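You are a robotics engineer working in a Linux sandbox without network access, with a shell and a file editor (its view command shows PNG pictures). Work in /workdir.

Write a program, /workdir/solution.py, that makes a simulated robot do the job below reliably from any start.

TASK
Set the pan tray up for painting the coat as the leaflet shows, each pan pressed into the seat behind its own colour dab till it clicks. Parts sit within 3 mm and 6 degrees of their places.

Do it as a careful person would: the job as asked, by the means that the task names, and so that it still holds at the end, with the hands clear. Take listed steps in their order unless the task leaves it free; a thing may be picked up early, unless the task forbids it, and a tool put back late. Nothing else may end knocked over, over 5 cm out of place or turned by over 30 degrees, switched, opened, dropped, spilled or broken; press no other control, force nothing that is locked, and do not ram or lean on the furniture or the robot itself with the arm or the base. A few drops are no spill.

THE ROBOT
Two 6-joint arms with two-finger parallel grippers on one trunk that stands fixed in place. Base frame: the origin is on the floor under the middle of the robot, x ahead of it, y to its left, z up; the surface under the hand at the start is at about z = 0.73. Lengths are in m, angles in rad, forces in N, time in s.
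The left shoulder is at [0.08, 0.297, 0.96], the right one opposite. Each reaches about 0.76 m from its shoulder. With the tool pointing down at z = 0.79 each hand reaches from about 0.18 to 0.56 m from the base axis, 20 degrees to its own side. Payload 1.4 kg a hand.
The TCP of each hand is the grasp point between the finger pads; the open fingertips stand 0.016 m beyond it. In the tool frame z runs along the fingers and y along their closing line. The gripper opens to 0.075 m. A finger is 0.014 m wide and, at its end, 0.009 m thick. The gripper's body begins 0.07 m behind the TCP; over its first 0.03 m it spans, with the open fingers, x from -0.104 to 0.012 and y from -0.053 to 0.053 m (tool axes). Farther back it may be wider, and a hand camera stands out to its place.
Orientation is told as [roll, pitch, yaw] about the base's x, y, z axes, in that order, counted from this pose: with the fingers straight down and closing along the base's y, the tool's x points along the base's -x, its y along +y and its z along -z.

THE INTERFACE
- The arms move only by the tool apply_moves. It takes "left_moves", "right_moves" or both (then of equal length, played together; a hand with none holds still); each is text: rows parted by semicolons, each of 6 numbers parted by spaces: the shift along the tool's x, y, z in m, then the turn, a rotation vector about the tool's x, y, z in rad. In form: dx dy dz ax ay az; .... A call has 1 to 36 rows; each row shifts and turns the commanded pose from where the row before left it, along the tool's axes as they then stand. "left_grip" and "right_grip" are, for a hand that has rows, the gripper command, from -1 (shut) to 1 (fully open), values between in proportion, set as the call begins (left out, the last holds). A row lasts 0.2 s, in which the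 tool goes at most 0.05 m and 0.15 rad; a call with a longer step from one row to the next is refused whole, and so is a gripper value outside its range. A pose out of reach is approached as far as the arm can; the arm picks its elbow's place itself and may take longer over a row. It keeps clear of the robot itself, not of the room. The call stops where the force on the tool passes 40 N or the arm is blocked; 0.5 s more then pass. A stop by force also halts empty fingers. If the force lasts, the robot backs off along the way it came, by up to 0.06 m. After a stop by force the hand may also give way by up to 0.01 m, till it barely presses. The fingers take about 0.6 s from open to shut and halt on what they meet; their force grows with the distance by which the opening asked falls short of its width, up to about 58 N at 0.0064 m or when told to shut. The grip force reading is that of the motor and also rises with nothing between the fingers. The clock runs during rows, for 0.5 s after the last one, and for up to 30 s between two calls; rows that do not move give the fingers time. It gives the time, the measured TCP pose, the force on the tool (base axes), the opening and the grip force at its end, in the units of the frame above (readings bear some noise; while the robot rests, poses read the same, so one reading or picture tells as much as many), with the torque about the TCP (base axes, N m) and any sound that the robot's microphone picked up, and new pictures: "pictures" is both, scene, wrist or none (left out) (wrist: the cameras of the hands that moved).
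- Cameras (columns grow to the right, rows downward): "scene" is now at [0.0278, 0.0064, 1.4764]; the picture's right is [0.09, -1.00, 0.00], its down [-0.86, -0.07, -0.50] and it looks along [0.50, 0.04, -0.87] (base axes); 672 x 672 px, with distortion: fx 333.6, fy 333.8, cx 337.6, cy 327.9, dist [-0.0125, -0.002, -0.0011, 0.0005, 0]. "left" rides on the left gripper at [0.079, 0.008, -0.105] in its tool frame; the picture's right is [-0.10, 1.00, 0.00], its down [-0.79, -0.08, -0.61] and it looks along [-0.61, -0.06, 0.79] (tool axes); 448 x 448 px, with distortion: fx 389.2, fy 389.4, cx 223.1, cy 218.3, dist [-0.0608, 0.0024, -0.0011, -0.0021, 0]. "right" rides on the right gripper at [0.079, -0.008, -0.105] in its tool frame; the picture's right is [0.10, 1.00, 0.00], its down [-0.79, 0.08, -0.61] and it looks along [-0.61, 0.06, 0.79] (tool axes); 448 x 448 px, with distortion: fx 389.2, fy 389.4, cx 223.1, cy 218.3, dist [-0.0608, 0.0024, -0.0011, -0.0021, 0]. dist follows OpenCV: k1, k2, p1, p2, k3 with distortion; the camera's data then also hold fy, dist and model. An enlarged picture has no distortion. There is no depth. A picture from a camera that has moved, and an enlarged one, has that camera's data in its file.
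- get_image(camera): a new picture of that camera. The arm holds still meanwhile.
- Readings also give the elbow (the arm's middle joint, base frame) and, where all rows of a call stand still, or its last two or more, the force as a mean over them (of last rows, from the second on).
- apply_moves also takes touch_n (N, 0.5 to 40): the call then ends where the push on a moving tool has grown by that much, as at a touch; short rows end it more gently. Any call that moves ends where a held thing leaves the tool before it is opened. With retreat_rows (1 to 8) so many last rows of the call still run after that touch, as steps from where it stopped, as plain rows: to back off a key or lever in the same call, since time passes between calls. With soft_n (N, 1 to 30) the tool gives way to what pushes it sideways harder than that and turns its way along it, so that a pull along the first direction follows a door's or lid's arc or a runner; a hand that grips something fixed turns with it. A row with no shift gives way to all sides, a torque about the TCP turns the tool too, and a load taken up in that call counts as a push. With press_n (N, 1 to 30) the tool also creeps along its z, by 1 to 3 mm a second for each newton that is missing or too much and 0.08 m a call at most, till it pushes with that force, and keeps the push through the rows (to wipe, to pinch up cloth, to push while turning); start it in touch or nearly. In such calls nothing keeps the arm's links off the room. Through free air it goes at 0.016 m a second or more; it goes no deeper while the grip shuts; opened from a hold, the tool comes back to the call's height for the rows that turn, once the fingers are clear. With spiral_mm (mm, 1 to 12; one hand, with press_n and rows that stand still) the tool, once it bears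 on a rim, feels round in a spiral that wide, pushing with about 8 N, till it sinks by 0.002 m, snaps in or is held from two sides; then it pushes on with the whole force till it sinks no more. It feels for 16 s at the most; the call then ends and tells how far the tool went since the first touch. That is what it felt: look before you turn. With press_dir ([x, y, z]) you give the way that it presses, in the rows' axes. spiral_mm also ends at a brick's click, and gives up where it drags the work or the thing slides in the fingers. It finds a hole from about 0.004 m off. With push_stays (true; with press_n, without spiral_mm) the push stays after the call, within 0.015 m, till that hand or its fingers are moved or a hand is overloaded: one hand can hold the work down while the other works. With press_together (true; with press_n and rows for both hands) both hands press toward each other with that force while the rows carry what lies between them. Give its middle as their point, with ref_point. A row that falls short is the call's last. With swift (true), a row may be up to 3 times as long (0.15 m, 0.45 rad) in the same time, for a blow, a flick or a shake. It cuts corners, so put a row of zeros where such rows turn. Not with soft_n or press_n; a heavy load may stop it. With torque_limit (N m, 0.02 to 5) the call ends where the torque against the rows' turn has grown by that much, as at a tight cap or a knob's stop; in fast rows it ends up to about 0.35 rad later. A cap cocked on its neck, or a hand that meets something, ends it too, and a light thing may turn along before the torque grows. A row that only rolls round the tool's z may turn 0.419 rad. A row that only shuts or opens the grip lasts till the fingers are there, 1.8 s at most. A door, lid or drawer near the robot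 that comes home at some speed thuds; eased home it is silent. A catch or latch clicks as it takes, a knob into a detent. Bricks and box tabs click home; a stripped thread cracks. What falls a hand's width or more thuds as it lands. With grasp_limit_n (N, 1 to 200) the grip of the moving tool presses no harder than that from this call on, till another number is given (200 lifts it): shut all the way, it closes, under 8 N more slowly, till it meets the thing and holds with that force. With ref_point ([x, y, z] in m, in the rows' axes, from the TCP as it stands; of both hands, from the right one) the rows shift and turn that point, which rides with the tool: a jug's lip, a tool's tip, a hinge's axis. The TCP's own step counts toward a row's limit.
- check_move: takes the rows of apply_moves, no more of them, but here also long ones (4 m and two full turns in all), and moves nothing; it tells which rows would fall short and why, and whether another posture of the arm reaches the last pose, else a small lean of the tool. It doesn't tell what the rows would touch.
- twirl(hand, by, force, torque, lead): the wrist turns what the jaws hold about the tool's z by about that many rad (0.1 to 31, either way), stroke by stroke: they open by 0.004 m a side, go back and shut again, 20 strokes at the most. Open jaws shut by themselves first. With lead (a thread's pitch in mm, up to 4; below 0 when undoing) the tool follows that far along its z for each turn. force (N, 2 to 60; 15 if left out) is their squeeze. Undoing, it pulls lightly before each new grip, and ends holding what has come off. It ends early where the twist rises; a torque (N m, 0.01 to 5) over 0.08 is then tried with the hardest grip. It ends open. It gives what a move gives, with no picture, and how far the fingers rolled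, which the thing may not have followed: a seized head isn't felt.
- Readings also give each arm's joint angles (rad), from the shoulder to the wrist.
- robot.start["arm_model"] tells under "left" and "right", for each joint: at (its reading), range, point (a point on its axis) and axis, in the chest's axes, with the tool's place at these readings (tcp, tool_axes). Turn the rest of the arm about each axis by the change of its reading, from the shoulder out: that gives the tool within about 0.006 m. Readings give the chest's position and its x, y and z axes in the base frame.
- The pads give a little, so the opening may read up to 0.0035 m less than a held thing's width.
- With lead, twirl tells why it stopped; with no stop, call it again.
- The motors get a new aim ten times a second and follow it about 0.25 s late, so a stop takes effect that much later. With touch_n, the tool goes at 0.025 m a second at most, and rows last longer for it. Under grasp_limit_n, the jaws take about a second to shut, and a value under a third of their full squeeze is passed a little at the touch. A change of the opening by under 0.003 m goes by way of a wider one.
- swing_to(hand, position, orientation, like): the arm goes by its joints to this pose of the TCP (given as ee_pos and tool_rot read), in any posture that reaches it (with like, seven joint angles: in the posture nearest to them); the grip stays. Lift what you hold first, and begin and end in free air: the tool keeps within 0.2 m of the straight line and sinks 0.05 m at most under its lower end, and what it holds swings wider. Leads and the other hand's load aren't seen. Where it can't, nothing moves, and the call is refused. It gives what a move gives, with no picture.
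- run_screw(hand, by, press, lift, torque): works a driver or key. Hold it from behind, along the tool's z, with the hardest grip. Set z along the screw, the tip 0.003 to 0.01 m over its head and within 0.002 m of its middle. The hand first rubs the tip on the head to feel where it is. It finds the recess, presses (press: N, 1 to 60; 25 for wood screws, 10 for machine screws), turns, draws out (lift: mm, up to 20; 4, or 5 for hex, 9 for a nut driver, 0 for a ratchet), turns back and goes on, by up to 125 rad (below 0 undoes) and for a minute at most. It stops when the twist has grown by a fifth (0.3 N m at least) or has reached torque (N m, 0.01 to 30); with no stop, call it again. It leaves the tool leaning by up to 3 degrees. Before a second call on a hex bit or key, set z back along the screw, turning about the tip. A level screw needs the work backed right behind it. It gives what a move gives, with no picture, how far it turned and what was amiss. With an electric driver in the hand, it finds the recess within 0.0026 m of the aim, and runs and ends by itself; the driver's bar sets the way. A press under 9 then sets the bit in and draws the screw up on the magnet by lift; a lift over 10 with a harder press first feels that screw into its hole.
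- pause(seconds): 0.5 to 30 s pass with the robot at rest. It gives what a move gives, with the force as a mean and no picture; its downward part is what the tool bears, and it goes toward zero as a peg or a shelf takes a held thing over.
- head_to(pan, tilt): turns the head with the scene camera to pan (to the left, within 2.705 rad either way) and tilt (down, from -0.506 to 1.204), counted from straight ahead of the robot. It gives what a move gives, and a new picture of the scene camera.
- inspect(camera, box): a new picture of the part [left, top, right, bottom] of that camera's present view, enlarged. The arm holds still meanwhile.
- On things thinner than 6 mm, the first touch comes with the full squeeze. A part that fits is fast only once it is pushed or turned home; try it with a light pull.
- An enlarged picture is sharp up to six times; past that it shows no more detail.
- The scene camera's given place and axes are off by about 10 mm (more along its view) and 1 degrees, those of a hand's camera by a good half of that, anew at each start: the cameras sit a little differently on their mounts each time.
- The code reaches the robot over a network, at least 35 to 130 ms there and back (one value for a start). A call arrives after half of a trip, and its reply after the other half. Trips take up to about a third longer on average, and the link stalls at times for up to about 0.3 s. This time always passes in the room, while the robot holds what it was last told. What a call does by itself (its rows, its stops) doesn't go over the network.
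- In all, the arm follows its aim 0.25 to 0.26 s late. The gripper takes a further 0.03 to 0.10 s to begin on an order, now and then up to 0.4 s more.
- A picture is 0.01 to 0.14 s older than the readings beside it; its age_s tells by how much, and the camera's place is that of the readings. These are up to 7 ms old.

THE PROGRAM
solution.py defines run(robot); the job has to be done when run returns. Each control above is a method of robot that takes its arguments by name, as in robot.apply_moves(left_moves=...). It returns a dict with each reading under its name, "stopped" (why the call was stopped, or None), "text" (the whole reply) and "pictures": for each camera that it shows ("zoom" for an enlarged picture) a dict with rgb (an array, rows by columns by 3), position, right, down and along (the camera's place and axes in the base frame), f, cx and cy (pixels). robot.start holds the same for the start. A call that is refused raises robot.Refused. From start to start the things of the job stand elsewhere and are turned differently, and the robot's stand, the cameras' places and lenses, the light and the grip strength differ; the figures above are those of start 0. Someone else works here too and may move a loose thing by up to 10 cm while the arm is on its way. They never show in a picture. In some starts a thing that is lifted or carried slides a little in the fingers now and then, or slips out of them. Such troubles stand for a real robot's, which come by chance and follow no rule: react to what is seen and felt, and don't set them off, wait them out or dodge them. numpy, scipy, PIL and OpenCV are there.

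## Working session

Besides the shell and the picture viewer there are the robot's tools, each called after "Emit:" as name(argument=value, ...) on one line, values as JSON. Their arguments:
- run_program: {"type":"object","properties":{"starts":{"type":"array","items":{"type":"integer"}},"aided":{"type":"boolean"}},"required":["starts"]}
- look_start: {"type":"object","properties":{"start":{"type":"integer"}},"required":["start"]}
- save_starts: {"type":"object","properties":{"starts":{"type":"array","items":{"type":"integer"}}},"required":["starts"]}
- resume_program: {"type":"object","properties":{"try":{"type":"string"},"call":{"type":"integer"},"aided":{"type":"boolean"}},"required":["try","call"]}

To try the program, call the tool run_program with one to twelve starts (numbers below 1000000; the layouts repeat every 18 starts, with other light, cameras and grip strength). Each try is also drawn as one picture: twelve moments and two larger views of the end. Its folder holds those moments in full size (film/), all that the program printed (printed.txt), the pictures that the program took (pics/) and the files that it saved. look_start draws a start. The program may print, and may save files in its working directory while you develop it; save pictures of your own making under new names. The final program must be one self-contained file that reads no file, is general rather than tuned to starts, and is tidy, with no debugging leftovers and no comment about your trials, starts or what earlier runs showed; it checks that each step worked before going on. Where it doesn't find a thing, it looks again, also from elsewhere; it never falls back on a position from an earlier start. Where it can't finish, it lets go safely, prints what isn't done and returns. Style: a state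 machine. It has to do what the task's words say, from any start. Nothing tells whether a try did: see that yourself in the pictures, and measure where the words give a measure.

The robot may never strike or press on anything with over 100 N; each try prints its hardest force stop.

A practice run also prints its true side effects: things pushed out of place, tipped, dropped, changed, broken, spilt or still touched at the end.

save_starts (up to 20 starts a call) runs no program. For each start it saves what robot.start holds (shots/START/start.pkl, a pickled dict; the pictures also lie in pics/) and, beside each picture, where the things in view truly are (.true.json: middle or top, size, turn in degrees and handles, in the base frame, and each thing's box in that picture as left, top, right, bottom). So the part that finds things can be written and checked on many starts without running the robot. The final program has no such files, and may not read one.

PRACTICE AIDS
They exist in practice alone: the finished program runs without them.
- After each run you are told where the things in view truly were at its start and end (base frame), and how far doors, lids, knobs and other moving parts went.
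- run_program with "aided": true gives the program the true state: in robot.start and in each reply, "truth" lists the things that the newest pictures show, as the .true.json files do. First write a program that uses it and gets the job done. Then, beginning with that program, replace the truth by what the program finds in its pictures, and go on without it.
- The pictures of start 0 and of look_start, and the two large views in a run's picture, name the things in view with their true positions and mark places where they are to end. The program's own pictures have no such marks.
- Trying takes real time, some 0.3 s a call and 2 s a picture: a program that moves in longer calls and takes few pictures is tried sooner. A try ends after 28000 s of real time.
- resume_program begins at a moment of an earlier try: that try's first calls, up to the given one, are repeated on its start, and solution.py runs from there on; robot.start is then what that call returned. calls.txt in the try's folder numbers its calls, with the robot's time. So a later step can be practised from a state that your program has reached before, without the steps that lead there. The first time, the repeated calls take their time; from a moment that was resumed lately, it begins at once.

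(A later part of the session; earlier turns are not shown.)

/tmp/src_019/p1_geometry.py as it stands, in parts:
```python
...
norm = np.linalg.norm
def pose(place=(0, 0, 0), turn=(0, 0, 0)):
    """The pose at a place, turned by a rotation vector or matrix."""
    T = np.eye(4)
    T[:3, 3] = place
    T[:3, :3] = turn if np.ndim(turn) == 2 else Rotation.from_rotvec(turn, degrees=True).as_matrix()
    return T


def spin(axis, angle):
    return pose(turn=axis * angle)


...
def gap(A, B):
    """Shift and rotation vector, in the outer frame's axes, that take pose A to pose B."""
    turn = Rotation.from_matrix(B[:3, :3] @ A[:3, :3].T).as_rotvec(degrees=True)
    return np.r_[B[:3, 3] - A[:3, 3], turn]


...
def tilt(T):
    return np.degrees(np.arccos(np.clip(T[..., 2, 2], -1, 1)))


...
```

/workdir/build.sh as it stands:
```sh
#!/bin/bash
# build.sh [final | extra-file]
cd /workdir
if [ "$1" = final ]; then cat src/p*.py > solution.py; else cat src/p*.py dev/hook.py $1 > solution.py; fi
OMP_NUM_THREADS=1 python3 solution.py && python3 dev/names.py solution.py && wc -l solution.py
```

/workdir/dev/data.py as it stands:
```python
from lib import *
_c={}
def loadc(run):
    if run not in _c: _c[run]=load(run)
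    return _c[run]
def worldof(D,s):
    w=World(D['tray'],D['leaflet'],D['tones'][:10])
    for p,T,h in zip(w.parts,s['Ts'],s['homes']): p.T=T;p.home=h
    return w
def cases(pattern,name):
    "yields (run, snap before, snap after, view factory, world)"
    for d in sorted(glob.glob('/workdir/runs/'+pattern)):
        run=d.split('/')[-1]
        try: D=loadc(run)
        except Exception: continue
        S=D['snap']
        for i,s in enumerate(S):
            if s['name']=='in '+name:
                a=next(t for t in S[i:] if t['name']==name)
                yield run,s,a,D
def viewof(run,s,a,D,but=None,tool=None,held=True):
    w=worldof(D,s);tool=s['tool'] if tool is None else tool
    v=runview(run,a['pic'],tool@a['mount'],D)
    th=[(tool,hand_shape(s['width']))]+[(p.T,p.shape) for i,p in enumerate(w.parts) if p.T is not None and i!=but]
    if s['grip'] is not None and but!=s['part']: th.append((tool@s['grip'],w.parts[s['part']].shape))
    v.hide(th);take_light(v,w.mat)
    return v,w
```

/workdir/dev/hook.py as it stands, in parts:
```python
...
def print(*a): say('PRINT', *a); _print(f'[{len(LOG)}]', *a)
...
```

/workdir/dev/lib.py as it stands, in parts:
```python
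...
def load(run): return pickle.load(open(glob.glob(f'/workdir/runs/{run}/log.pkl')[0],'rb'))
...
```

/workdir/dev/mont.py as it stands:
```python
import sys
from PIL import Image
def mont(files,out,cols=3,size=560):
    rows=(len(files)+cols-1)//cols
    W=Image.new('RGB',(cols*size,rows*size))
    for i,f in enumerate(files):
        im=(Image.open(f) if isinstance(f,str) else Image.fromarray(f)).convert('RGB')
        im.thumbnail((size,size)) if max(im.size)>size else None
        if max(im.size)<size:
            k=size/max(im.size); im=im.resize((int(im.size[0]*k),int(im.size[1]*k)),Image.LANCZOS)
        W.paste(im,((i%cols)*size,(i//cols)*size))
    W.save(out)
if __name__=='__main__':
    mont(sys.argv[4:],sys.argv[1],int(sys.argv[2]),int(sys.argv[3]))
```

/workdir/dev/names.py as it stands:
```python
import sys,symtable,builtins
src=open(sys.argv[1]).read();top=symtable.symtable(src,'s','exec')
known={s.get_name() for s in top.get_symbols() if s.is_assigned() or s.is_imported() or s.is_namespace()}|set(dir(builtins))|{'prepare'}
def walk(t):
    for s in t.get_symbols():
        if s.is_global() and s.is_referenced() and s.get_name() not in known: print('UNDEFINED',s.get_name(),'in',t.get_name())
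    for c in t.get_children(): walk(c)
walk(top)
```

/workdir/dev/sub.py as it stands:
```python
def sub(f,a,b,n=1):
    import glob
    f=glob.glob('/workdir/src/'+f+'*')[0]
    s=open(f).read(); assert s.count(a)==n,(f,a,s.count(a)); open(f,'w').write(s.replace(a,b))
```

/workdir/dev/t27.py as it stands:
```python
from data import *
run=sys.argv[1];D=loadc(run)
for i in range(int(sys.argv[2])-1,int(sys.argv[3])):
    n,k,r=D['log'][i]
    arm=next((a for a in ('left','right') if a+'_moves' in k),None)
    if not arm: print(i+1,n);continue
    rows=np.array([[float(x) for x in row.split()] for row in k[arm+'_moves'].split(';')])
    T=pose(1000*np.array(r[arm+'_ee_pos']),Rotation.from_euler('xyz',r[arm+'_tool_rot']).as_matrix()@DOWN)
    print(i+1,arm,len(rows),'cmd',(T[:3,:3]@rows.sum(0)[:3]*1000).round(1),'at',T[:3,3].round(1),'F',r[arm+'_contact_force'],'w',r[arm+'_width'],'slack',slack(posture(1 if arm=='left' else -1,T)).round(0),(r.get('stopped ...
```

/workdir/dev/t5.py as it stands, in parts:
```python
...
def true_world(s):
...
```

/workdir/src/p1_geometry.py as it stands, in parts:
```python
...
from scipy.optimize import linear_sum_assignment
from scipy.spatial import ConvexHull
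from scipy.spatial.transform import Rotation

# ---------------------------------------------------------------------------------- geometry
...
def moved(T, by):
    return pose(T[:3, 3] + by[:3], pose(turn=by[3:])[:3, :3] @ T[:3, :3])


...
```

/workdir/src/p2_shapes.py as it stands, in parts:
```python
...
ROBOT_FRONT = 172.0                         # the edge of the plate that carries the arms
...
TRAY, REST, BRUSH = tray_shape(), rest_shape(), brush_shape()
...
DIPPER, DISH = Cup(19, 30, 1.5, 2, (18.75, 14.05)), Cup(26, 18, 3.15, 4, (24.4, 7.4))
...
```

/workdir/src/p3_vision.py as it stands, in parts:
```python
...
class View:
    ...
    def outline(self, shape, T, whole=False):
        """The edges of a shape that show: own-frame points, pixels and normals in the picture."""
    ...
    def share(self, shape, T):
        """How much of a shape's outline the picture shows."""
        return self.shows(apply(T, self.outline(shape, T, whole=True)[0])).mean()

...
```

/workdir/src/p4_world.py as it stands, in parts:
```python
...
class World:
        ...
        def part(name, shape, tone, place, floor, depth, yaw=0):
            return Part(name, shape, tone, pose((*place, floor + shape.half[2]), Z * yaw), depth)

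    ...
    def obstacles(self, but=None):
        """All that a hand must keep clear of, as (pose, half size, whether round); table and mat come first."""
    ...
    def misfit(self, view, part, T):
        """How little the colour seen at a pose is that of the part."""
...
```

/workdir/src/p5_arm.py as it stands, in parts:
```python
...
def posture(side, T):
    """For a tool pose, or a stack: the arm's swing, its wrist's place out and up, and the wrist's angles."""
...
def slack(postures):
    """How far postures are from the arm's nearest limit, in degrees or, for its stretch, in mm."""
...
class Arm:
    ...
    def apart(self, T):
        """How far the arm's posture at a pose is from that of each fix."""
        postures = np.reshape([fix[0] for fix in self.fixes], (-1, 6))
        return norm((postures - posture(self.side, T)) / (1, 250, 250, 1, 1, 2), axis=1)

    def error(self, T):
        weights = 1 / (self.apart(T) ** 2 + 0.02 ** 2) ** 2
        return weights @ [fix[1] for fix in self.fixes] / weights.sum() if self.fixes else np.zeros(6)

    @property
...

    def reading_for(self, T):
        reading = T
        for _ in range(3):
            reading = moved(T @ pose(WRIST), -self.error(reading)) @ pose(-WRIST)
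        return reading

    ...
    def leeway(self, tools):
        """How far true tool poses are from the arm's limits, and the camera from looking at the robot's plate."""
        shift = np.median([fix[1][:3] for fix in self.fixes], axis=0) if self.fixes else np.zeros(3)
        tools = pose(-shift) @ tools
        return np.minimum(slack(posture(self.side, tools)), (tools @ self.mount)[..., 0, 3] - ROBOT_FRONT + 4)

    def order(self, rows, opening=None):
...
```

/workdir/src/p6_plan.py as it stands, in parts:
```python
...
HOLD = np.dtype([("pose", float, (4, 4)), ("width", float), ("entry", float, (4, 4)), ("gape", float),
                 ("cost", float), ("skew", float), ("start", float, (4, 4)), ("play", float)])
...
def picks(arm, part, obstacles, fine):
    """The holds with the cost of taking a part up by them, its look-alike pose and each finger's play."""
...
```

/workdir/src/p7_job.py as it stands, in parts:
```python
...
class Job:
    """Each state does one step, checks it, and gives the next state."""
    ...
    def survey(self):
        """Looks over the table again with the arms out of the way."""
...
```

```bash
cd /workdir; python3 dev/mont.py /tmp/m.jpg 3 560 runs/021_start5/ov_0013_spot.jpg runs/021_start5/ov_0018_spot.jpg runs/021_start5/ov_0033_spot.jpg runs/021_start5/ov_0041_spot.jpg runs/021_start5/film/04_74s.png runs/021_start5/ov_0005_start1.jpg; cd dev; python3 t27.py 021_start5 11 48
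```

```text
11 left 25 cmd [-357.2  306.3  163.4] at [206.1 475.8 981.1] F [0.6, 0.2, -0.3] w 0.0751 slack 12.0  
12 right 31 cmd [522.1 251.6 117.5] at [ 752.6 -243.3  800.3] F [7.1, 0.9, 0.4] w 0.0519 slack 1.0  
13 get_image
14 right 31 cmd [-409.3 -176.3  389.2] at [ 207.7 -431.1  978.7] F [0.8, -0.5, 1.6] w 0.0519 slack 12.0  
15 inspect
16 inspect
17 right 31 cmd [523.3 249.6 117.8] at [ 751.3 -243.8  797.9] F [6.2, 0.6, 0.1] w 0.0519 slack -0.0  
18 get_image
19 right 5 cmd [  1.6   9.4 -38.5] at [ 752.  -238.9  783.5] F [6.5, -0.5, -2.5] w 0.0519 slack -3.0  
20 right 4 cmd [-1.5 -3.7 20.7] at [ 752.  -240.9  811.6] F [-14.2, -1.5, 0.9] w 0.0519 slack 6.0  
21 right 31 cmd [-392.1 -180.8  397.4] at [ 213.  -431.5  985.5] F [0.5, -0.1, 0.5] w 0.0519 slack 10.0  
22 inspect
23 inspect
24 right 31 cmd [519.  247.8 117.8] at [ 751.1 -245.4  799.3] F [7.4, 0.4, -0.1] w 0.0519 slack 1.0  
25 get_image
26 right 5 cmd [  4.6  11.  -34.4] at [ 756.3 -239.7  791.3] F [-2.9, 0.7, 1.5] w 0.0519 slack -4.0  
27 right 4 cmd [ 1.  -4.3 23. ] at [ 751.3 -242.6  797.7] F [-2.9, -0.6, -0.6] w 0.0519 slack 2.0  
28 right 7 cmd [-5.1 -3.6 41.3] at [ 747.1 -244.8  838. ] F [-7.0, -1.0, -0.7] w 0.0519 slack 6.0  
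29 right 30 cmd [-417.4 -172.   357.2] at [ 208.4 -431.5  983.6] F [1.0, -0.1, 0.3] w 0.0519 slack 11.0  
30 inspect
31 inspect
32 right 31 cmd [504.6 314.6  80.7] at [ 743.9 -249.1  778.3] F [2.4, 0.6, -1.8] w 0.0519 slack -4.0  
33 get_image
34 right 6 cmd [-35.2  -2.1 -33.5] at [ 725.5 -249.   798.8] F [-9.6, -0.3, 4.1] w 0.0519 slack 47.0  
35 right 6 cmd [22.5  1.6 43. ] at [ 729.2 -248.4  798.5] F [-8.6, -0.9, -0.2] w 0.0519 slack 43.0  
36 right 6 cmd [ 4.7  0.7 34.4] at [ 739.2 -247.7  833.8] F [0.4, 0.5, -0.5] w 0.0519 slack 36.0  
37 right 30 cmd [-398.  -104.8  398.3] at [ 207.9 -429.8  983.4] F [0.9, 0.7, -0.2] w 0.0519 slack 11.0  
38 inspect
39 inspect
40 right 31 cmd [529.  247.9 100.9] at [ 749.9 -246.8  790.8] F [7.5, 0.7, -0.2] w 0.0519 slack -1.0  
41 get_image
42 right 5 cmd [ -1.   12.6 -35.6] at [ 748.4 -234.9  756.2] F [4.2, -0.3, -2.3] w 0.0519 slack -4.0  
43 right 2 cmd [ 0.8  1.2 -4.7] at [ 749.7 -235.1  758.4] F [1.8, -0.4, -0.8] w 0.0519 slack -4.0  
44 right 2 cmd [-0.5  1.4 -6.7] at [ 746.5 -234.   750.4] F [1.4, 0.3, 0.0] w 0.0519 slack -4.0  
45 right 2 cmd [1.5 0.3 0.3] at [ 746.5 -233.9  750.4] F [0.6, 0.1, -0.4] w 0.0519 slack -4.0  
46 right 2 cmd [1.5 0.2 0.4] at [ 755.  -233.   770.8] F [-4.5, -0.3, 2.6] w 0.0519 slack -4.0  
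47 right 4 cmd [ 1.7 -0.9 23.2] at [ 751.6 -232.7  780. ] F [-8.5, -1.3, 1.0] w 0.0519 slack 3.0  
48 right 7 cmd [-3.5  0.2 44.1] at [ 748.  -232.8  815.3] F [-0.9, 0.0, -0.4] w 0.0519 slack 10.0  
```

View /tmp/m.jpg

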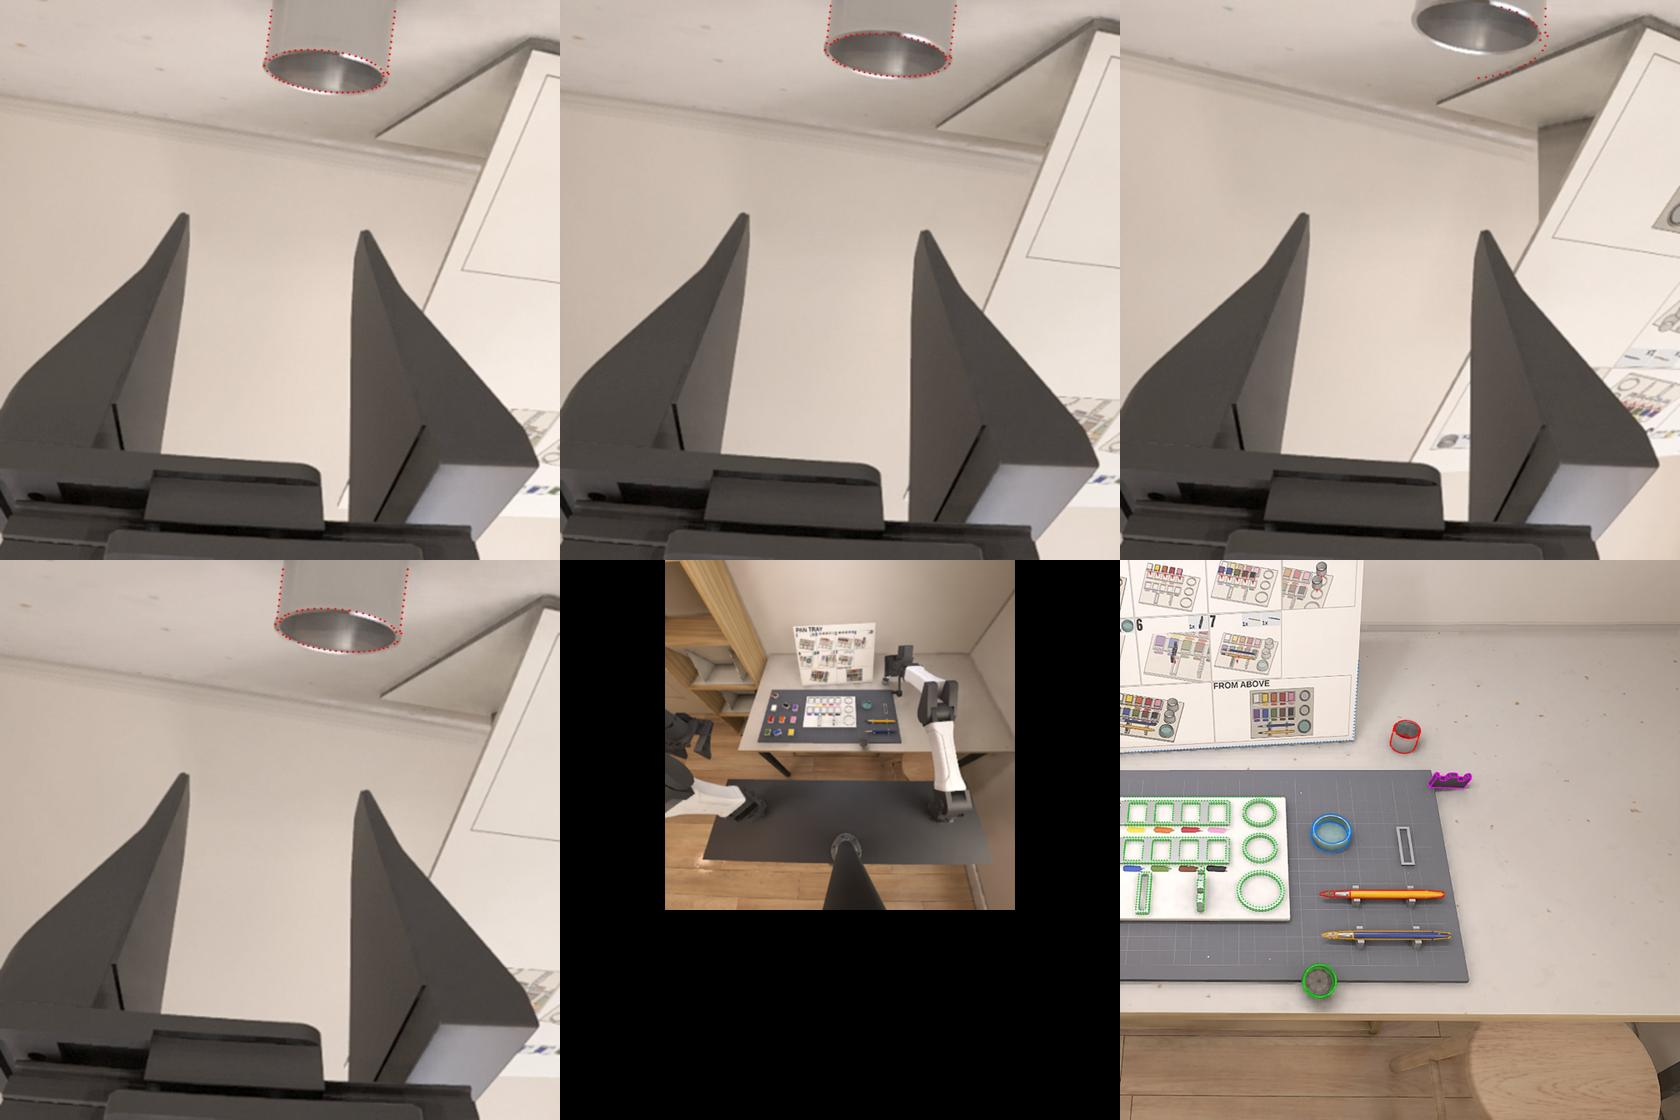

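```bash
cd /workdir/dev; cat data.py; cat t46.py; cat t47.py; cat t5.py
```

```text
from lib import *
_c={}
def loadc(run):
    if run not in _c: _c[run]=load(run)
    return _c[run]
def worldof(D,s):
    w=World(D['tray'],D['leaflet'],D['tones'][:10])
    for p,T,h in zip(w.parts,s['Ts'],s['homes']): p.T=T;p.home=h
    return w
def cases(pattern,name):
    "yields (run, snap before, snap after, view factory, world)"
    for d in sorted(glob.glob('/workdir/runs/'+pattern)):
        run=d.split('/')[-1]
        try: D=loadc(run)
        except Exception: continue
        S=D['snap']
        for i,s in enumerate(S):
            if s['name']=='in '+name:
                a=next(t for t in S[i:] if t['name']==name)
                yield run,s,a,D
def viewof(run,s,a,D,but=None,tool=None,held=True):
    w=worldof(D,s);tool=s['tool'] if tool is None else tool
    v=runview(run,a['pic'],tool@a['mount'],D)
    th=[(tool,hand_shape(s['width']))]+[(p.T,p.shape) for i,p in enumerate(w.parts) if p.T is not None and i!=but]
    if s['grip'] is not None and but!=s['part']: th.append((tool@s['grip'],w.parts[s['part']].shape))
    v.hide(th);take_light(v,w.mat)
    return v,w
from data import *
class FR: pass
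def arms_of(D,errs):
    st=dict(D['log'][0][2]);
    arms=[]
    for n in ('left','right'):
        a=Arm.__new__(Arm);a.name=n;a.side=1 if n=='left' else -1;a.fixes=[(np.zeros(6),np.array(errs[n]))]
        a.mount=next(s['mount'] for s in D['snap'] if s['name']=='calibrate' and s['arm']==n);arms.append(a)
    return arms
if __name__=='__main__':
    D=loadc('020_start5');s=next(s for s in D['snap'] if s['name']=='survey');w=worldof(D,s)
    arms=arms_of(D,dict(left=[15,-25,-1,0,0,0],right=[12.4,-18.1,-2.4,2.3,-2,-.6]))
    p=w.parts[10];print(p.T[:3,3],inv(w.leaflet)@p.T[:,3],[q.T[:3,3] for q in w.parts[11:14]])
    arm=arms[1];ob=w.obstacles(but=p)
    h=holds_of(p.shape,True);tools=((p.T@np.array(p.shape.same))[:,None]@h['entry']).reshape(-1,4,4)
    hc=np.tile(h['cost'],len(p.shape.same))
    room=arm.leeway(tools);k=room>-15;tools,room,hc=tools[k],room[k],hc[k]
    lean=180-tilt(tools)
    for l in range(40,75,5):
        k=abs(lean-l)<1
        if not k.any(): continue
        cl=clearance(ob,tools[k],hand_cloud(52),7)
        ok=cl>0.8
        print(l,k.sum(),'best room',room[k].max().round(1),'best clear',cl.max().round(1),'room when clear',room[k][ok].max().round(1) if ok.any() else None,'cost',hc[k][ok][room[k][ok].argmax()].round(1) if ok.any() else None)
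        j=room[k].argmax();T=tools[k][j]
        print('    ',[(i,clearance([o],T[None],hand_cloud(52),7)[0].round(1)) for i,o in enumerate(ob) if clearance([o],T[None],hand_cloud(52),7)[0]<3],T[:3,3],posture(-1,T[None])[0])
    print(picks(arm,p,ob,True)['cost'][:5])
from t46 import *
D=loadc('020_start5');s=next(s for s in D['snap'] if s['name']=='survey');w=worldof(D,s)
s=next(s for s in D['snap'] if s['name']=='calibrate');r=D['log'][s['pic']-2][2];n='right'
read=pose(1000*np.array(r[n+'_ee_pos']),Rotation.from_euler('xyz',r[n+'_tool_rot']).as_matrix()@DOWN)
e=gap(read@pose(WRIST),s['tool']@pose(WRIST));print(e)
for err in ([12.4,-18.1,-2.4,2.3,-2,-.6],e):
    arms=arms_of(D,dict(left=[15,-25,-1,0,0,0],right=err))
    p=w.parts[10];print(picks(arms[1],p,w.obstacles(but=p),True)['cost'][:5]);leg=plan_leg(w,arms,p);print(leg and (leg.cost,leg.end[:3,3]))
from t1 import *
class FR: pass
def true_world(s):
    log,tr=survey(s);TR=pose(np.r_[np.array(tr['pan tray'][0]['centre'][:2])*1000,738])
    _,leaf,Ts=pickle.load(open(f'/tmp/world{s}.pkl','rb'))
    w=World(TR,leaf,[WHITE]*10)
    for i,p in enumerate(w.parts):
        t=tr[truename(i,p)][1 if i==11 else 0];p.T=truthpose(t)
        if 3<t['tilt']<60:
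            tips=pose(p.T[:3,3])@TIPS@pose(turn=p.T[:3,:3]);tips=tips[abs(tilt(tips)-t['tilt'])<2.1];p.T=tips[w.rise(p,tips).argmin()]
    r=FR();r.start=log[0][2]
    return w,[Arm('left',r.start,None),Arm('right',r.start,None)]
def desc(leg):
    a,b=leg.start@leg.entry,leg.end@leg.hold
    return f"{leg.arm.name[0]} c{leg.cost:.1f} w{leg.width:.0f}/{leg.opening:.0f} lean {180-tilt(a):.0f} slack {slack(posture(leg.arm.side,a)):.0f},{slack(posture(leg.arm.side,b)):.0f}"+('' if leg.last else f' via {leg.end[:2,3].round(0)}')
if __name__=='__main__':
  for s in map(int,sys.argv[1:]):
    w,arms=true_world(s);print('L',s,w.tray[:2,3]);t0=time.time();out=[]
    for i,p in enumerate(w.parts):
        o=f'{i}:';t1=time.time()
        for k in range(3):
            leg=plan_leg(w,arms,p)
            if leg is None: o+=f' NONE {p.T[:3,3]}';break
            o+=' ['+desc(leg)+']';p.T=leg.end;p.relays+=1
            if leg.last: break
        p.T=p.goal
        if 'via' in o or 'NONE' in o or leg.cost>11 or len(sys.argv)==2: print('  ',o,f't{time.time()-t1:.0f}',flush=True)
    print('  t',round(time.time()-t0,1))
```

```bash
cd /workdir/dev; cat > t48.py <<'EOF'
from data import *
import json,glob
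rows=[]
for s in range(18):
    fs=sorted(glob.glob(f'/workdir/shots/{s}/pics/*scene.true.json'))
    if not fs: print(s,'none'); continue
    t=json.load(open(fs[0]))
    if s==0: print(json.dumps(t)[:600])
    things=t if isinstance(t,list) else t.get('things',t)
    for th in things:
        p=th.get('middle') or th.get('top')
        if p is None: continue
        p=np.array(p)*1000
        r=min(np.hypot(p[0]-60,p[1]-y) for y in (300,-300))
        d=min(norm(p-(80,y,960)) for y in (297,-297))
        rows.append((r,d,s,th['name'],p.round(0)))
rows=[r for r in rows if any(k in r[3] for k in ('pan','dipper','dish','rest','brush')) and 'tray' not in r[3]]
for r in sorted(rows,key=lambda r:-r[0])[:25]: print(round(r[0]),round(r[1]),*r[2:])
D=loadc('021_start5')
for i in (6,12,17,19,20,24,26,32,34,40,42,43,44,45,46):
    r=D['log'][i-1][2]; print(i,r['right_joint angles'],r['right_ee_pos'],r['right_tool_rot'])
EOF
python3 t48.py
```

```text
{"time_s": 0.0, "things": [{"name": "steel dipper", "centre": [0.466, -0.22, 0.753], "size": [0.039, 0.038, 0.03], "yaw": 25.0, "tilt": 0, "foot_top_z": [0.738, 0.768], "box": [431, 318, 449, 336]}, {"name": "mixing dish", "centre": [0.535, -0.164, 0.747], "size": [0.052, 0.052, 0.018], "yaw": -10.0, "tilt": 0, "foot_top_z": [0.738, 0.756], "box": [412, 295, 427, 314]}, {"name": "black brush rest", "centre": [0.279, -0.041, 0.75], "size": [0.008, 0.054, 0.024], "yaw": -45.0, "tilt": 0, "foot_top_z": [0.738, 0.762], "box": [358, 381, 377, 403]}, {"name": "blue sable brush", "centre": [0.326, -0
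6 [0.616, 0.974, 0.0, 0.977, 1.182, 1.566, -0.007] [0.4241, -0.042, 0.8327] [0.005, -0.011, 0.623]
12 [0.087, 1.396, 0.0, 0.511, 0.316, 1.58, -0.044] [0.7526, -0.2433, 0.8003] [-0.066, -0.916, 0.159]
17 [0.082, 1.408, 0.0, 0.487, 0.34, 1.567, -0.035] [0.7513, -0.2438, 0.7979] [-0.039, -0.904, 0.138]
19 [0.089, 1.478, 0.0, 0.398, 0.37, 1.571, -0.021] [0.752, -0.2389, 0.7835] [-0.028, -0.895, 0.124]
20 [0.087, 1.319, 0.0, 0.644, 0.23, 1.574, -0.026] [0.752, -0.2409, 0.8116] [-0.04, -0.948, 0.133]
24 [0.082, 1.396, 0.0, 0.511, 0.326, 1.576, -0.035] [0.7511, -0.2454, 0.7993] [-0.051, -0.907, 0.14]
26 [0.089, 1.518, 0.0, 0.295, 0.415, 1.576, -0.024] [0.7563, -0.2397, 0.7913] [-0.035, -0.911, 0.127]
32 [0.028, 1.532, 0.0, 0.284, 0.482, 1.321, -0.223] [0.7439, -0.2491, 0.7783] [-0.007, -0.871, 0.368]
34 [0.031, 1.138, 0.0, 1.134, -0.157, 1.328, -0.239] [0.7255, -0.249, 0.7988] [-0.162, -1.037, 0.501]
40 [0.08, 1.422, 0.0, 0.482, 0.346, 1.571, -0.045] [0.7499, -0.2468, 0.7908] [-0.054, -0.892, 0.15]
42 [0.094, 1.559, 0.0, 0.326, 0.382, 1.566, -0.009] [0.7484, -0.2349, 0.7562] [-0.005, -0.873, 0.108]
43 [0.094, 1.559, 0.0, 0.325, 0.379, 1.566, -0.009] [0.7497, -0.2351, 0.7584] [-0.007, -0.879, 0.108]
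44 [0.094, 1.562, 0.0, 0.339, 0.375, 1.566, -0.003] [0.7465, -0.234, 0.7504] [0.002, -0.866, 0.099]
45 [0.094, 1.562, 0.0, 0.339, 0.375, 1.566, -0.003] [0.7465, -0.2339, 0.7504] [0.002, -0.866, 0.099]
46 [0.094, 1.545, 0.0, 0.319, 0.368, 1.566, -0.007] [0.755, -0.233, 0.7708] [-0.002, -0.909, 0.107]
```

```bash
cd /workdir/dev; sed -i "s/th.get('middle') or th.get('top')/th.get('centre')/" t48.py; python3 t48.py | sed -n 2,30p; python3 - <<'EOF'
import json,glob,numpy as np
# displaced things relative to the tray
for s in range(18):
    f=sorted(glob.glob(f'/workdir/shots/{s}/pics/*scene.true.json'))[0]
    t=json.load(open(f))['things']
    tr=next(np.array(x['centre'])*1000 for x in t if x['name']=='pan tray')
    out=[]
    for x in t:
        if any(k in x['name'] for k in ('dipper','dish','rest')) or ('pan' in x['name'] and 'tray' not in x['name'] and not(150<x['centre'][1]*1000-tr[1]<345 and abs(x['centre'][0]*1000-tr[0]+10)<165)):
            c=np.array(x['centre'])*1000-tr
            out.append(f"{x['name'].split()[-1]}({c[0]:.0f},{c[1]:.0f})")
    print(s,tr[:2].round(0),*out)
EOF
```

```text
681 694 1 black brush rest [685. -30. 750.]
680 695 2 black brush rest [ 727. -168.  742.]
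614 630 10 steel dipper [ 674. -279.  750.]
605 626 17 mixing dish [ 665. -317.  739.]
605 624 5 umber brown pan [657. 397. 745.]
600 616 3 steel dipper [ 633. -122.  753.]
596 615 4 umber brown pan [655. 269. 745.]
591 611 3 umber brown pan [645. 385. 745.]
586 606 11 umber brown pan [645. 335. 745.]
586 606 15 umber brown pan [645. 335. 745.]
584 604 1 umber brown pan [642. 352. 745.]
575 592 6 steel dipper [ 607. -123.  753.]
558 578 5 mixing dish [ 586. -115.  747.]
557 577 15 mixing dish [ 608. -202.  747.]
553 575 10 umber brown pan [613. 277. 745.]
544 567 6 umber brown pan [600. 365. 745.]
542 564 4 violet pan [584. 162. 745.]
541 564 4 steel dipper [ 593. -391.  745.]
535 560 2 umber brown pan [582. 419. 745.]
531 555 1 white pan [590. 335. 745.]
530 552 14 black brush rest [ 574. -169.  750.]
527 551 3 white pan [582. 373. 745.]
525 549 5 black pan [585. 322. 745.]
517 541 4 mixing dish [ 577. -280.  747.]
517 542 5 white pan [570. 385. 745.]
6 [0.616, 0.974, 0.0, 0.977, 1.182, 1.566, -0.007] [0.4241, -0.042, 0.8327] [0.005, -0.011, 0.623]
12 [0.087, 1.396, 0.0, 0.511, 0.316, 1.58, -0.044] [0.7526, -0.2433, 0.8003] [-0.066, -0.916, 0.159]
17 [0.082, 1.408, 0.0, 0.487, 0.34, 1.567, -0.035] [0.7513, -0.2438, 0.7979] [-0.039, -0.904, 0.138]
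19 [0.089, 1.478, 0.0, 0.398, 0.37, 1.571, -0.021] [0.752, -0.2389, 0.7835] [-0.028, -0.895, 0.124]
0 [450.  30.] dipper(16,-250) dish(85,-194) rest(-171,-71)Traceback (most recent call last):
  File "<stdin>", line 6, in <module>
StopIteration
```

```bash
cd /workdir/dev; cat > t49.py <<'EOF'
from t1 import *
rows=[]
for s in range(18):
    log,tr=survey(s);T=np.array(tr['pan tray'][0]['centre'])*1000;out=[]
    for n,l in tr.items():
        for x in l:
            c=np.array(x['centre'])*1000
            if n=='pan tray' or not any(k in n for k in ('pan','dipper','dish','rest','brush')): continue
            r=min(np.hypot(c[0]-60,c[1]-y) for y in (300,-300));rows.append((r,s,n,c.round(0)))
            if any(k in n for k in ('dipper','dish','rest')): out.append(f"{n.split()[-1]}({c[0]-T[0]:.0f},{c[1]-T[1]:.0f}{'' if x['tilt']<2 else ' t%d'%x['tilt']})")
    print(s,T[:2].round(0),*out)
for r in sorted(rows,key=lambda r:-r[0])[:16]: print(round(r[0]),*r[1:])
EOF
python3 t49.py
```

```text
0 [450.  30.] dipper(256,-328) dipper(16,-250) dish(85,-194) rest(-171,-71)
1 [550.  30.] dipper(-20,-339) dipper(201,-341) dish(-193,-94 t13) rest(135,-60)
2 [500. 130.] dipper(-5,-267) dipper(114,-327) dish(-160,61) rest(227,-298)
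3 [550.  80.] dipper(83,-202) dipper(152,-323) dish(-192,-207 t13) rest(19,-389)
4 [550. -20.] dipper(43,-371) dipper(141,-297) dish(27,-260) rest(-142,-66)
5 [550.  80.] dipper(-187,-165 t27) dipper(217,-316) dish(36,-195) rest(131,-370 t10)
6 [500.  80.] dipper(-173,-100) dipper(107,-203) dish(-191,-258 t14) rest(92,-315)
7 [400.  30.] dipper(98,-366 t15) dipper(93,-251) dish(-1,-214) rest(-106,-370 t11)
8 [450. -20.] dipper(88,-360 t21) dipper(-157,-87) dish(-174,-174) rest(3,-247)
9 [450.  80.] dipper(120,-357 t27) dipper(204,-248) dish(64,-214) rest(32,-344)
10 [500. -20.] dipper(4,-419) dipper(174,-259 t17) dish(-196,-228 t12) rest(239,-330)
11 [550.  30.] dipper(-195,-97 t16) dipper(-194,-290 t17) dish(5,-204) rest(54,-406)
12 [350.  30.] dipper(109,-249) dipper(175,-329 t16) dish(39,-364 t13) rest(-92,-380)
13 [400.  80.] dipper(-3,-234) dipper(-191,-244 t20) dish(103,-400) rest(-10,-370 t11)
14 [450.  80.] dipper(-82,-394) dipper(236,-278) dish(-175,-25) rest(124,-249)
15 [550.  30.] dipper(172,-356 t18) dipper(-4,-433) dish(58,-232) rest(-153,-125)
16 [450. -20.] dipper(44,-196) dipper(-67,-424) dish(-185,-37 t18) rest(102,-435)
17 [450. -20.] dipper(6,-343) dipper(77,-312) dish(215,-297) rest(-122,-129)
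710 5 steel dipper [ 767. -236.  745.]
691 1 steel dipper [ 751. -311.  745.]
681 10 black brush rest [ 739. -350.  742.]
681 1 black brush rest [685. -30. 750.]
680 2 black brush rest [ 727. -168.  742.]
663 15 steel dipper [ 722. -326.  750.]
646 0 steel dipper [ 706. -298.  745.]
645 3 steel dipper [ 702. -243.  753.]
634 14 steel dipper [ 686. -198.  745.]
631 4 steel dipper [ 691. -317.  753.]
621 5 black brush rest [ 681. -290.  746.]
614 10 steel dipper [ 674. -279.  750.]
608 9 steel dipper [ 654. -168.  745.]
605 17 mixing dish [ 665. -317.  739.]
605 5 umber brown pan [657. 397. 745.]
600 3 steel dipper [ 633. -122.  753.]
```

```bash
cd /workdir; cp -r src /tmp/src_021; cd dev; python3 - <<'EOF'
from sub import sub
sub('p6','''    return np.array(found, HOLD)

''','''    return np.array(found + (tipping_holds(shape) if fine and shape in WALLS else []), HOLD)


def tipping_holds(shape):
    """Pinches on top of a wall that is met at a tilt, for a longer reach: the part tips as the pads close."""
    out, width, leans = WALLS[shape]
    middle = np.array([0, out, shape.half[2] - 6.5])
    found = []
    for yaw, lean, tip in itertools.product((0, 180), leans, (15, 25, 35, 45)):
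        H = pose(middle, Z * yaw) @ spin(Y, 180 + lean) @ pose((0, 0, -9.5))
        entry = pose(middle, -X * tip) @ pose(-middle) @ H
        found.append((H, width, entry, width + tip / 4, 3 + tip / 6, out, pose(), 0))
    return found

''')
sub('p6','''# The tool's pose on a part and''','''# A wall's distance from the middle, its width between flat pads, and how the tool may lean along it.
WALLS = {DIPPER: (17.5, 3.5, [0]), DISH: (24, 4.5, [0]), REST: (0, 8, range(-50, 51, 10))}
# The tool's pose on a part and''')
EOF
cd ..; ./build.sh; cd dev; cat > t50.py <<'EOF'
from t5 import *
# how far can each part be taken?
w,arms=true_world(5)
arms[1].fixes=[(np.zeros(6),np.zeros(6))]
w.parts[13].T=None
for i in (10,12,13):
    p=w.parts[i];keep=p.T
    for r in (640,670,690,710,730,750):
        o=''
        for yaw in ((0,) if i!=13 else (0,30,60,90,120,150)):
            p.T=pose((60+r,-300,730+p.shape.half[2]),Z*yaw)
            if i!=10: w.parts[10].T=None
            h=picks(arms[1],p,w.obstacles(but=p),True)[0];T=h['start']@h['entry']
            o+=f" | c{h['cost']:.0f} lean{180-tilt(T):.0f} tip{abs(np.degrees(np.arcsin(T[2,1]))):.0f} w{h['width']:.0f} s{slack(posture(-1,T)):.0f}"
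        print(p.name,r,o,flush=True)
    p.T=keep if i!=10 else None
EOF
OMP_NUM_THREADS=1 python3 t50.py
```

```text
1912 solution.py
back dipper 640  | c7 lean40 tip0 w38 s20
back dipper 670  | c10 lean50 tip0 w38 s23
back dipper 690  | c13 lean55 tip0 w38 s21
back dipper 710  | c15 lean45 tip45 w4 s17
back dipper 730  | c23 lean45 tip45 w4 s1
back dipper 750  | cinf lean180 tip0 w38 s-317
mixing dish 640  | c10 lean40 tip0 w52 s18
mixing dish 670  | c11 lean50 tip0 w52 s24
mixing dish 690  | c14 lean50 tip0 w52 s10
mixing dish 710  | c23 lean55 tip0 w52 s3
mixing dish 730  | cinf lean180 tip0 w52 s-301
mixing dish 750  | cinf lean180 tip0 w52 s-317
brush rest 640  | c6 lean40 tip0 w8 s16 | c7 lean45 tip0 w8 s16 | c10 lean45 tip0 w54 s18 | c9 lean40 tip0 w54 s21 | c11 lean45 tip0 w54 s17 | c7 lean45 tip0 w8 s16
brush rest 670  | c9 lean50 tip0 w8 s21 | c11 lean50 tip0 w8 s15 | c17 lean38 tip25 w8 s7 | c12 lean50 tip0 w54 s24 | c15 lean55 tip0 w54 s18 | c13 lean45 tip0 w8 s13
brush rest 690  | c11 lean50 tip0 w8 s15 | c16 lean50 tip0 w8 s12 | cinf lean180 tip0 w8 s-295 | c15 lean50 tip0 w54 s10 | c24 lean55 tip0 w54 s2 | c16 lean50 tip0 w8 s15
brush rest 710  | c15 lean55 tip0 w8 s16 | c20 lean55 tip0 w8 s10 | cinf lean180 tip0 w8 s-311 | c20 lean55 tip0 w54 s7 | cinf lean180 tip0 w8 s-354 | c24 lean50 tip0 w8 s4
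brush rest 730  | c23 lean55 tip0 w8 s1 | cinf lean180 tip0 w8 s-311 | cinf lean180 tip0 w8 s-327 | cinf lean180 tip0 w8 s-349 | cinf lean180 tip0 w8 s-370 | cinf lean180 tip0 w8 s-385
brush rest 750  | cinf lean180 tip0 w8 s-321 | cinf lean180 tip0 w8 s-327 | cinf lean180 tip0 w8 s-344 | cinf lean180 tip0 w8 s-366 | cinf lean180 tip0 w8 s-387 | cinf lean180 tip0 w8 s-402
```

```bash
cd /workdir/dev; python3 - <<'EOF'
from sub import sub
sub('p6','''    middle = np.array([0, out, shape.half[2] - 6.5])
    found = []
    for yaw, lean, tip in itertools.product((0, 180), leans, (15, 25, 35, 45)):
        H = pose(middle, Z * yaw) @ spin(Y, 180 + lean) @ pose((0, 0, -9.5))
        entry = pose(middle, -X * tip) @ pose(-middle) @ H
        found.append((H, width, entry, width + tip / 4, 3 + tip / 6, out, pose(), 0))
''','''    found = []
    for yaw, lean, tip, depth in itertools.product((0, 180), leans, range(15, 56, 10), (12, 9, 7)):
        middle = np.array([0, out, shape.half[2] - depth / 2])
        H = pose(middle, Z * yaw) @ spin(Y, 180 + lean) @ pose((0, 0, depth / 2 - 16))
        entry = pose(middle, -X * tip) @ pose(-middle) @ H
        found.append((H, width, entry, width + depth * tip // 60, 30 / depth + tip / 6, out, pose(), 0))
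''')
sub('p6','''{DIPPER: (17.5, 3.5, [0]), DISH: (24, 4.5, [0]), REST: (0, 8, range(-50, 51, 10))}''','''{DIPPER: (17.5, 3.5, (-15, 0, 15)), DISH: (24, 4.5, (-15, 0, 15)), REST: (0, 8, range(-50, 51, 10))}''')
EOF
cd ..; ./build.sh; cd dev; sed -i "s/s{slack(posture(-1,T)):.0f}\"/s{slack(posture(-1,T)):.0f} p{h['play']:.0f}\"/" t50.py; OMP_NUM_THREADS=1 python3 t50.py
```

```text
1912 solution.py
back dipper 640  | c7 lean40 tip0 w38 s20 p7
back dipper 670  | c10 lean50 tip0 w38 s23 p7
back dipper 690  | c12 lean38 tip35 w4 s11 p7
back dipper 710  | c14 lean45 tip45 w4 s17 p7
back dipper 730  | c17 lean47 tip45 w4 s7 p7
back dipper 750  | c20 lean56 tip55 w4 s11 p7
mixing dish 640  | c10 lean40 tip0 w52 s18 p7
mixing dish 670  | c11 lean50 tip0 w52 s24 p7
mixing dish 690  | c14 lean50 tip0 w52 s10 p7
mixing dish 710  | c23 lean55 tip0 w52 s3 p7
mixing dish 730  | cinf lean180 tip0 w52 s-301 p7
mixing dish 750  | cinf lean180 tip0 w52 s-317 p7
brush rest 640  | c6 lean40 tip0 w8 s16 p7 | c7 lean45 tip0 w8 s16 p7 | c10 lean45 tip0 w54 s18 p7 | c9 lean40 tip0 w54 s21 p7 | c11 lean45 tip0 w54 s17 p7 | c7 lean45 tip0 w8 s16 p7
brush rest 670  | c9 lean50 tip0 w8 s21 p7 | c11 lean50 tip0 w8 s15 p7 | c13 lean38 tip25 w8 s7 p7 | c12 lean50 tip0 w54 s24 p7 | c15 lean32 tip25 w8 s3 p7 | c13 lean45 tip0 w8 s13 p7
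brush rest 690  | c11 lean50 tip0 w8 s15 p7 | c16 lean50 tip0 w8 s12 p7 | c16 lean40 tip35 w8 s7 p7 | c15 lean50 tip0 w54 s10 p7 | c16 lean40 tip35 w8 s7 p7 | c16 lean50 tip0 w8 s15 p7
brush rest 710  | c15 lean55 tip0 w8 s16 p7 | c20 lean55 tip0 w8 s10 p7 | c20 lean46 tip45 w8 s7 p7 | c20 lean55 tip0 w54 s7 p7 | c20 lean46 tip45 w8 s7 p7 | c21 lean54 tip25 w8 s6 p7
brush rest 730  | c23 lean55 tip0 w8 s1 p7 | cinf lean180 tip0 w8 s-311 p7 | c24 lean56 tip55 w8 s10 p4 | c24 lean56 tip55 w8 s9 p4 | c28 lean55 tip55 w8 s3 p4 | cinf lean180 tip0 w8 s-385 p7
brush rest 750  | cinf lean180 tip0 w8 s-321 p7 | cinf lean180 tip0 w8 s-327 p7 | cinf lean180 tip0 w8 s-344 p7 | cinf lean180 tip0 w8 s-366 p7 | cinf lean180 tip0 w8 s-387 p7 | cinf lean180 tip0 w8 s-402 p7
```

```bash
cd /workdir/dev; python3 - <<'EOF'
from sub import sub
sub('p1','''    return pose(T[:3, 3] + by[:3], pose(turn=by[3:])[:3, :3] @ T[:3, :3])
''','''    """A pose, or each of a stack, after such a shift and turn."""
    T = T.copy()
    turns = Rotation.from_rotvec(by[..., 3:].reshape(-1, 3), degrees=True).as_matrix()
    T[..., :3, :3] = turns.reshape(by.shape[:-1] + (3, 3)) @ T[..., :3, :3]
    T[..., :3, 3] += by[..., :3]
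    return T
''')
sub('p1','''from scipy.spatial import ConvexHull
''','''from scipy.spatial import ConvexHull, distance_matrix
''')
sub('p5','''        """How far the arm's posture at a pose is from that of each fix."""
        postures = np.reshape([fix[0] for fix in self.fixes], (-1, 6))
        return norm((postures - posture(self.side, T)) / (1, 250, 250, 1, 1, 2), axis=1)

    def error(self, T):
        weights = 1 / (self.apart(T) ** 2 + 0.02 ** 2) ** 2
        return weights @ [fix[1] for fix in self.fixes] / weights.sum() if self.fixes else np.zeros(6)
''','''        """How far the arm's posture at a pose, or at each of a stack, is from that of each fix."""
        here, known = (np.reshape(postures, (-1, 6)) / (1, 250, 250, 1, 1, 2)
                       for postures in (posture(self.side, T), [fix[0] for fix in self.fixes]))
        return cdist(here, known).reshape(T.shape[:-2] + (len(known),))

    def error(self, T):
        if not self.fixes:
            return np.zeros(6)
        weights = 1 / (self.apart(T) ** 2 + 0.02 ** 2) ** 2
        return weights / weights.sum(-1, keepdims=True) @ [fix[1] for fix in self.fixes]
''')
sub('p1','''from scipy.spatial import ConvexHull, distance_matrix
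''','''from scipy.spatial import ConvexHull
from scipy.spatial.distance import cdist
''')
sub('p5','''    def reading_for(self, T):
        reading = T
        for _ in range(3):''','''    def reading_for(self, T, rounds=3):
        reading = T
        for _ in range(rounds):''')
sub('p5','''        shift = np.median([fix[1][:3] for fix in self.fixes], axis=0) if self.fixes else np.zeros(3)
        tools = pose(-shift) @ tools
        return np.minimum(slack(posture(self.side, tools)), (tools @ self.mount)[..., 0, 3] - ROBOT_FRONT + 4)
''','''        tools = self.reading_for(tools, 1)
        return np.minimum(slack(posture(self.side, tools)), (tools @ self.mount)[..., 0, 3] - ROBOT_FRONT + 4)
''')
EOF
grep -n "moved(" ../src/*.py; cd ..; ./build.sh; cd dev; cat > t51.py <<'EOF'
from data import *
import pickle
# share of the outline that shows in spot calls
rows=[]
for run,s,a,D in cases('0[12][0159]_*','spot'):
    i=s['part'];T=a['Ts'][i]
    if T is None: continue
    try: v,w=viewof(run,s,a,D,but=i,tool=a['tool'])
    except Exception as e: continue
    p=w.parts[i]
    rows.append((v.share(p.look,T),len(v.outline(p.look,T)[0]),run,a['pic'],p.name))
rows.sort()
print(len(rows))
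for r in rows[:25]: print(round(r[0],2),*r[1:])
EOF
OMP_NUM_THREADS=1 python3 t51.py
```

```text
../src/p1_geometry.py:52:def moved(T, by):
../src/p3_vision.py:214:            T = moved(T, np.linalg.solve(knowledge, rows.T @ (weights * misses)
../src/p5_arm.py:122:        return moved(reading @ pose(WRIST), self.error(reading)) @ pose(-WRIST)
../src/p5_arm.py:127:            reading = moved(T @ pose(WRIST), -self.error(reading)) @ pose(-WRIST)
../src/p5_arm.py:171:        self.follow([moved(before, by)], 10)
../src/p5_arm.py:182:        self.follow([moved(self.tool, np.r_[Z * height - self.lead[:3], -self.lead[3:]])], 8)
../src/p7_job.py:188:        self.grip, part.T, self.offers = moved(inv(leg.hold), miss * (1, 0, 1, 0, 1, 0)), None, 0
1920 solution.py
869
0.51 54 021_start5 33 back dipper
0.55 97 020_start12 632 blue brush
0.57 99 020_start12 618 blue brush
0.61 110 020_start12 591 blue brush
0.63 64 021_start5 18 back dipper
0.63 105 019_start5 764 yellow brush
0.64 114 020_start12 604 blue brush
0.67 68 021_start5 41 back dipper
0.68 115 020_start11 649 blue brush
0.69 109 020_start2 608 yellow brush
0.69 123 019_start10 770 blue brush
0.69 69 021_start5 25 back dipper
0.69 115 020_start12 660 blue brush
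0.7 120 020_start13 1033 blue brush
0.71 124 020_start15 542 blue brush
0.72 126 020_start15 576 yellow brush
0.73 127 019_start1 645 yellow brush
0.74 117 019_start1 716 yellow brush
0.74 127 019_start9 503 blue brush
0.74 127 019_start9 536 yellow brush
0.75 132 015_start16 901 blue brush
0.75 120 020_start2 578 blue brush
0.75 124 019_start3 641 blue brush
0.76 135 020_start17 583 blue brush
0.76 136 015_start16 935 yellow brush
```

```bash
cd /workdir/dev; python3 - <<'EOF'
from sub import sub
sub('p7','''        if (norm(off[:3]) > 4 or norm(off[3:]) > 6) and part.tries % 2 == 0:
''','''        void = norm(off[:3]) > 4 or norm(off[3:]) > 6 or self.arm.leeway(leg.start @ leg.entry) < 0
        if void and part.tries % 2 == 0:
''')
sub('p7','''                support *= world.misfit(view, part, seen) < 3
''','''                support *= world.misfit(view, part, seen) < 3 and norm(gap(seen, part.T)[:3]) < 40
''')
EOF
cat > x6.py <<'EOF'
def prepare(job):
    # only the parts far out; tipping holds are forced for their first pick
    f=Job.choose; far=[]
    def g(j):
        if not far:
            far.extend(p for p in j.world.parts[10:14] if p.T is not None and p.T[0,3]>655)
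            for p in j.world.parts:
                if p not in far: p.tries=99
        for p in far:
            if p.tries>5: p.tries=99
        return f(j)
    Job.choose=g
    ho=holds_of; pk=picks
    def picks2(arm,part,obstacles,fine):
        global holds_of
        if part.relays==0 and part.T[0,3]>655:
            holds_of=lambda s,f: np.array(tipping_holds(s),HOLD)[np.array(tipping_holds(s),HOLD)['cost']>8]
        try: return pk(arm,part,obstacles,fine)
        finally: holds_of=ho
    globals()['picks']=picks2
EOF
cd ..; ./build.sh dev/x6.py
```

```text
1941 solution.py
```

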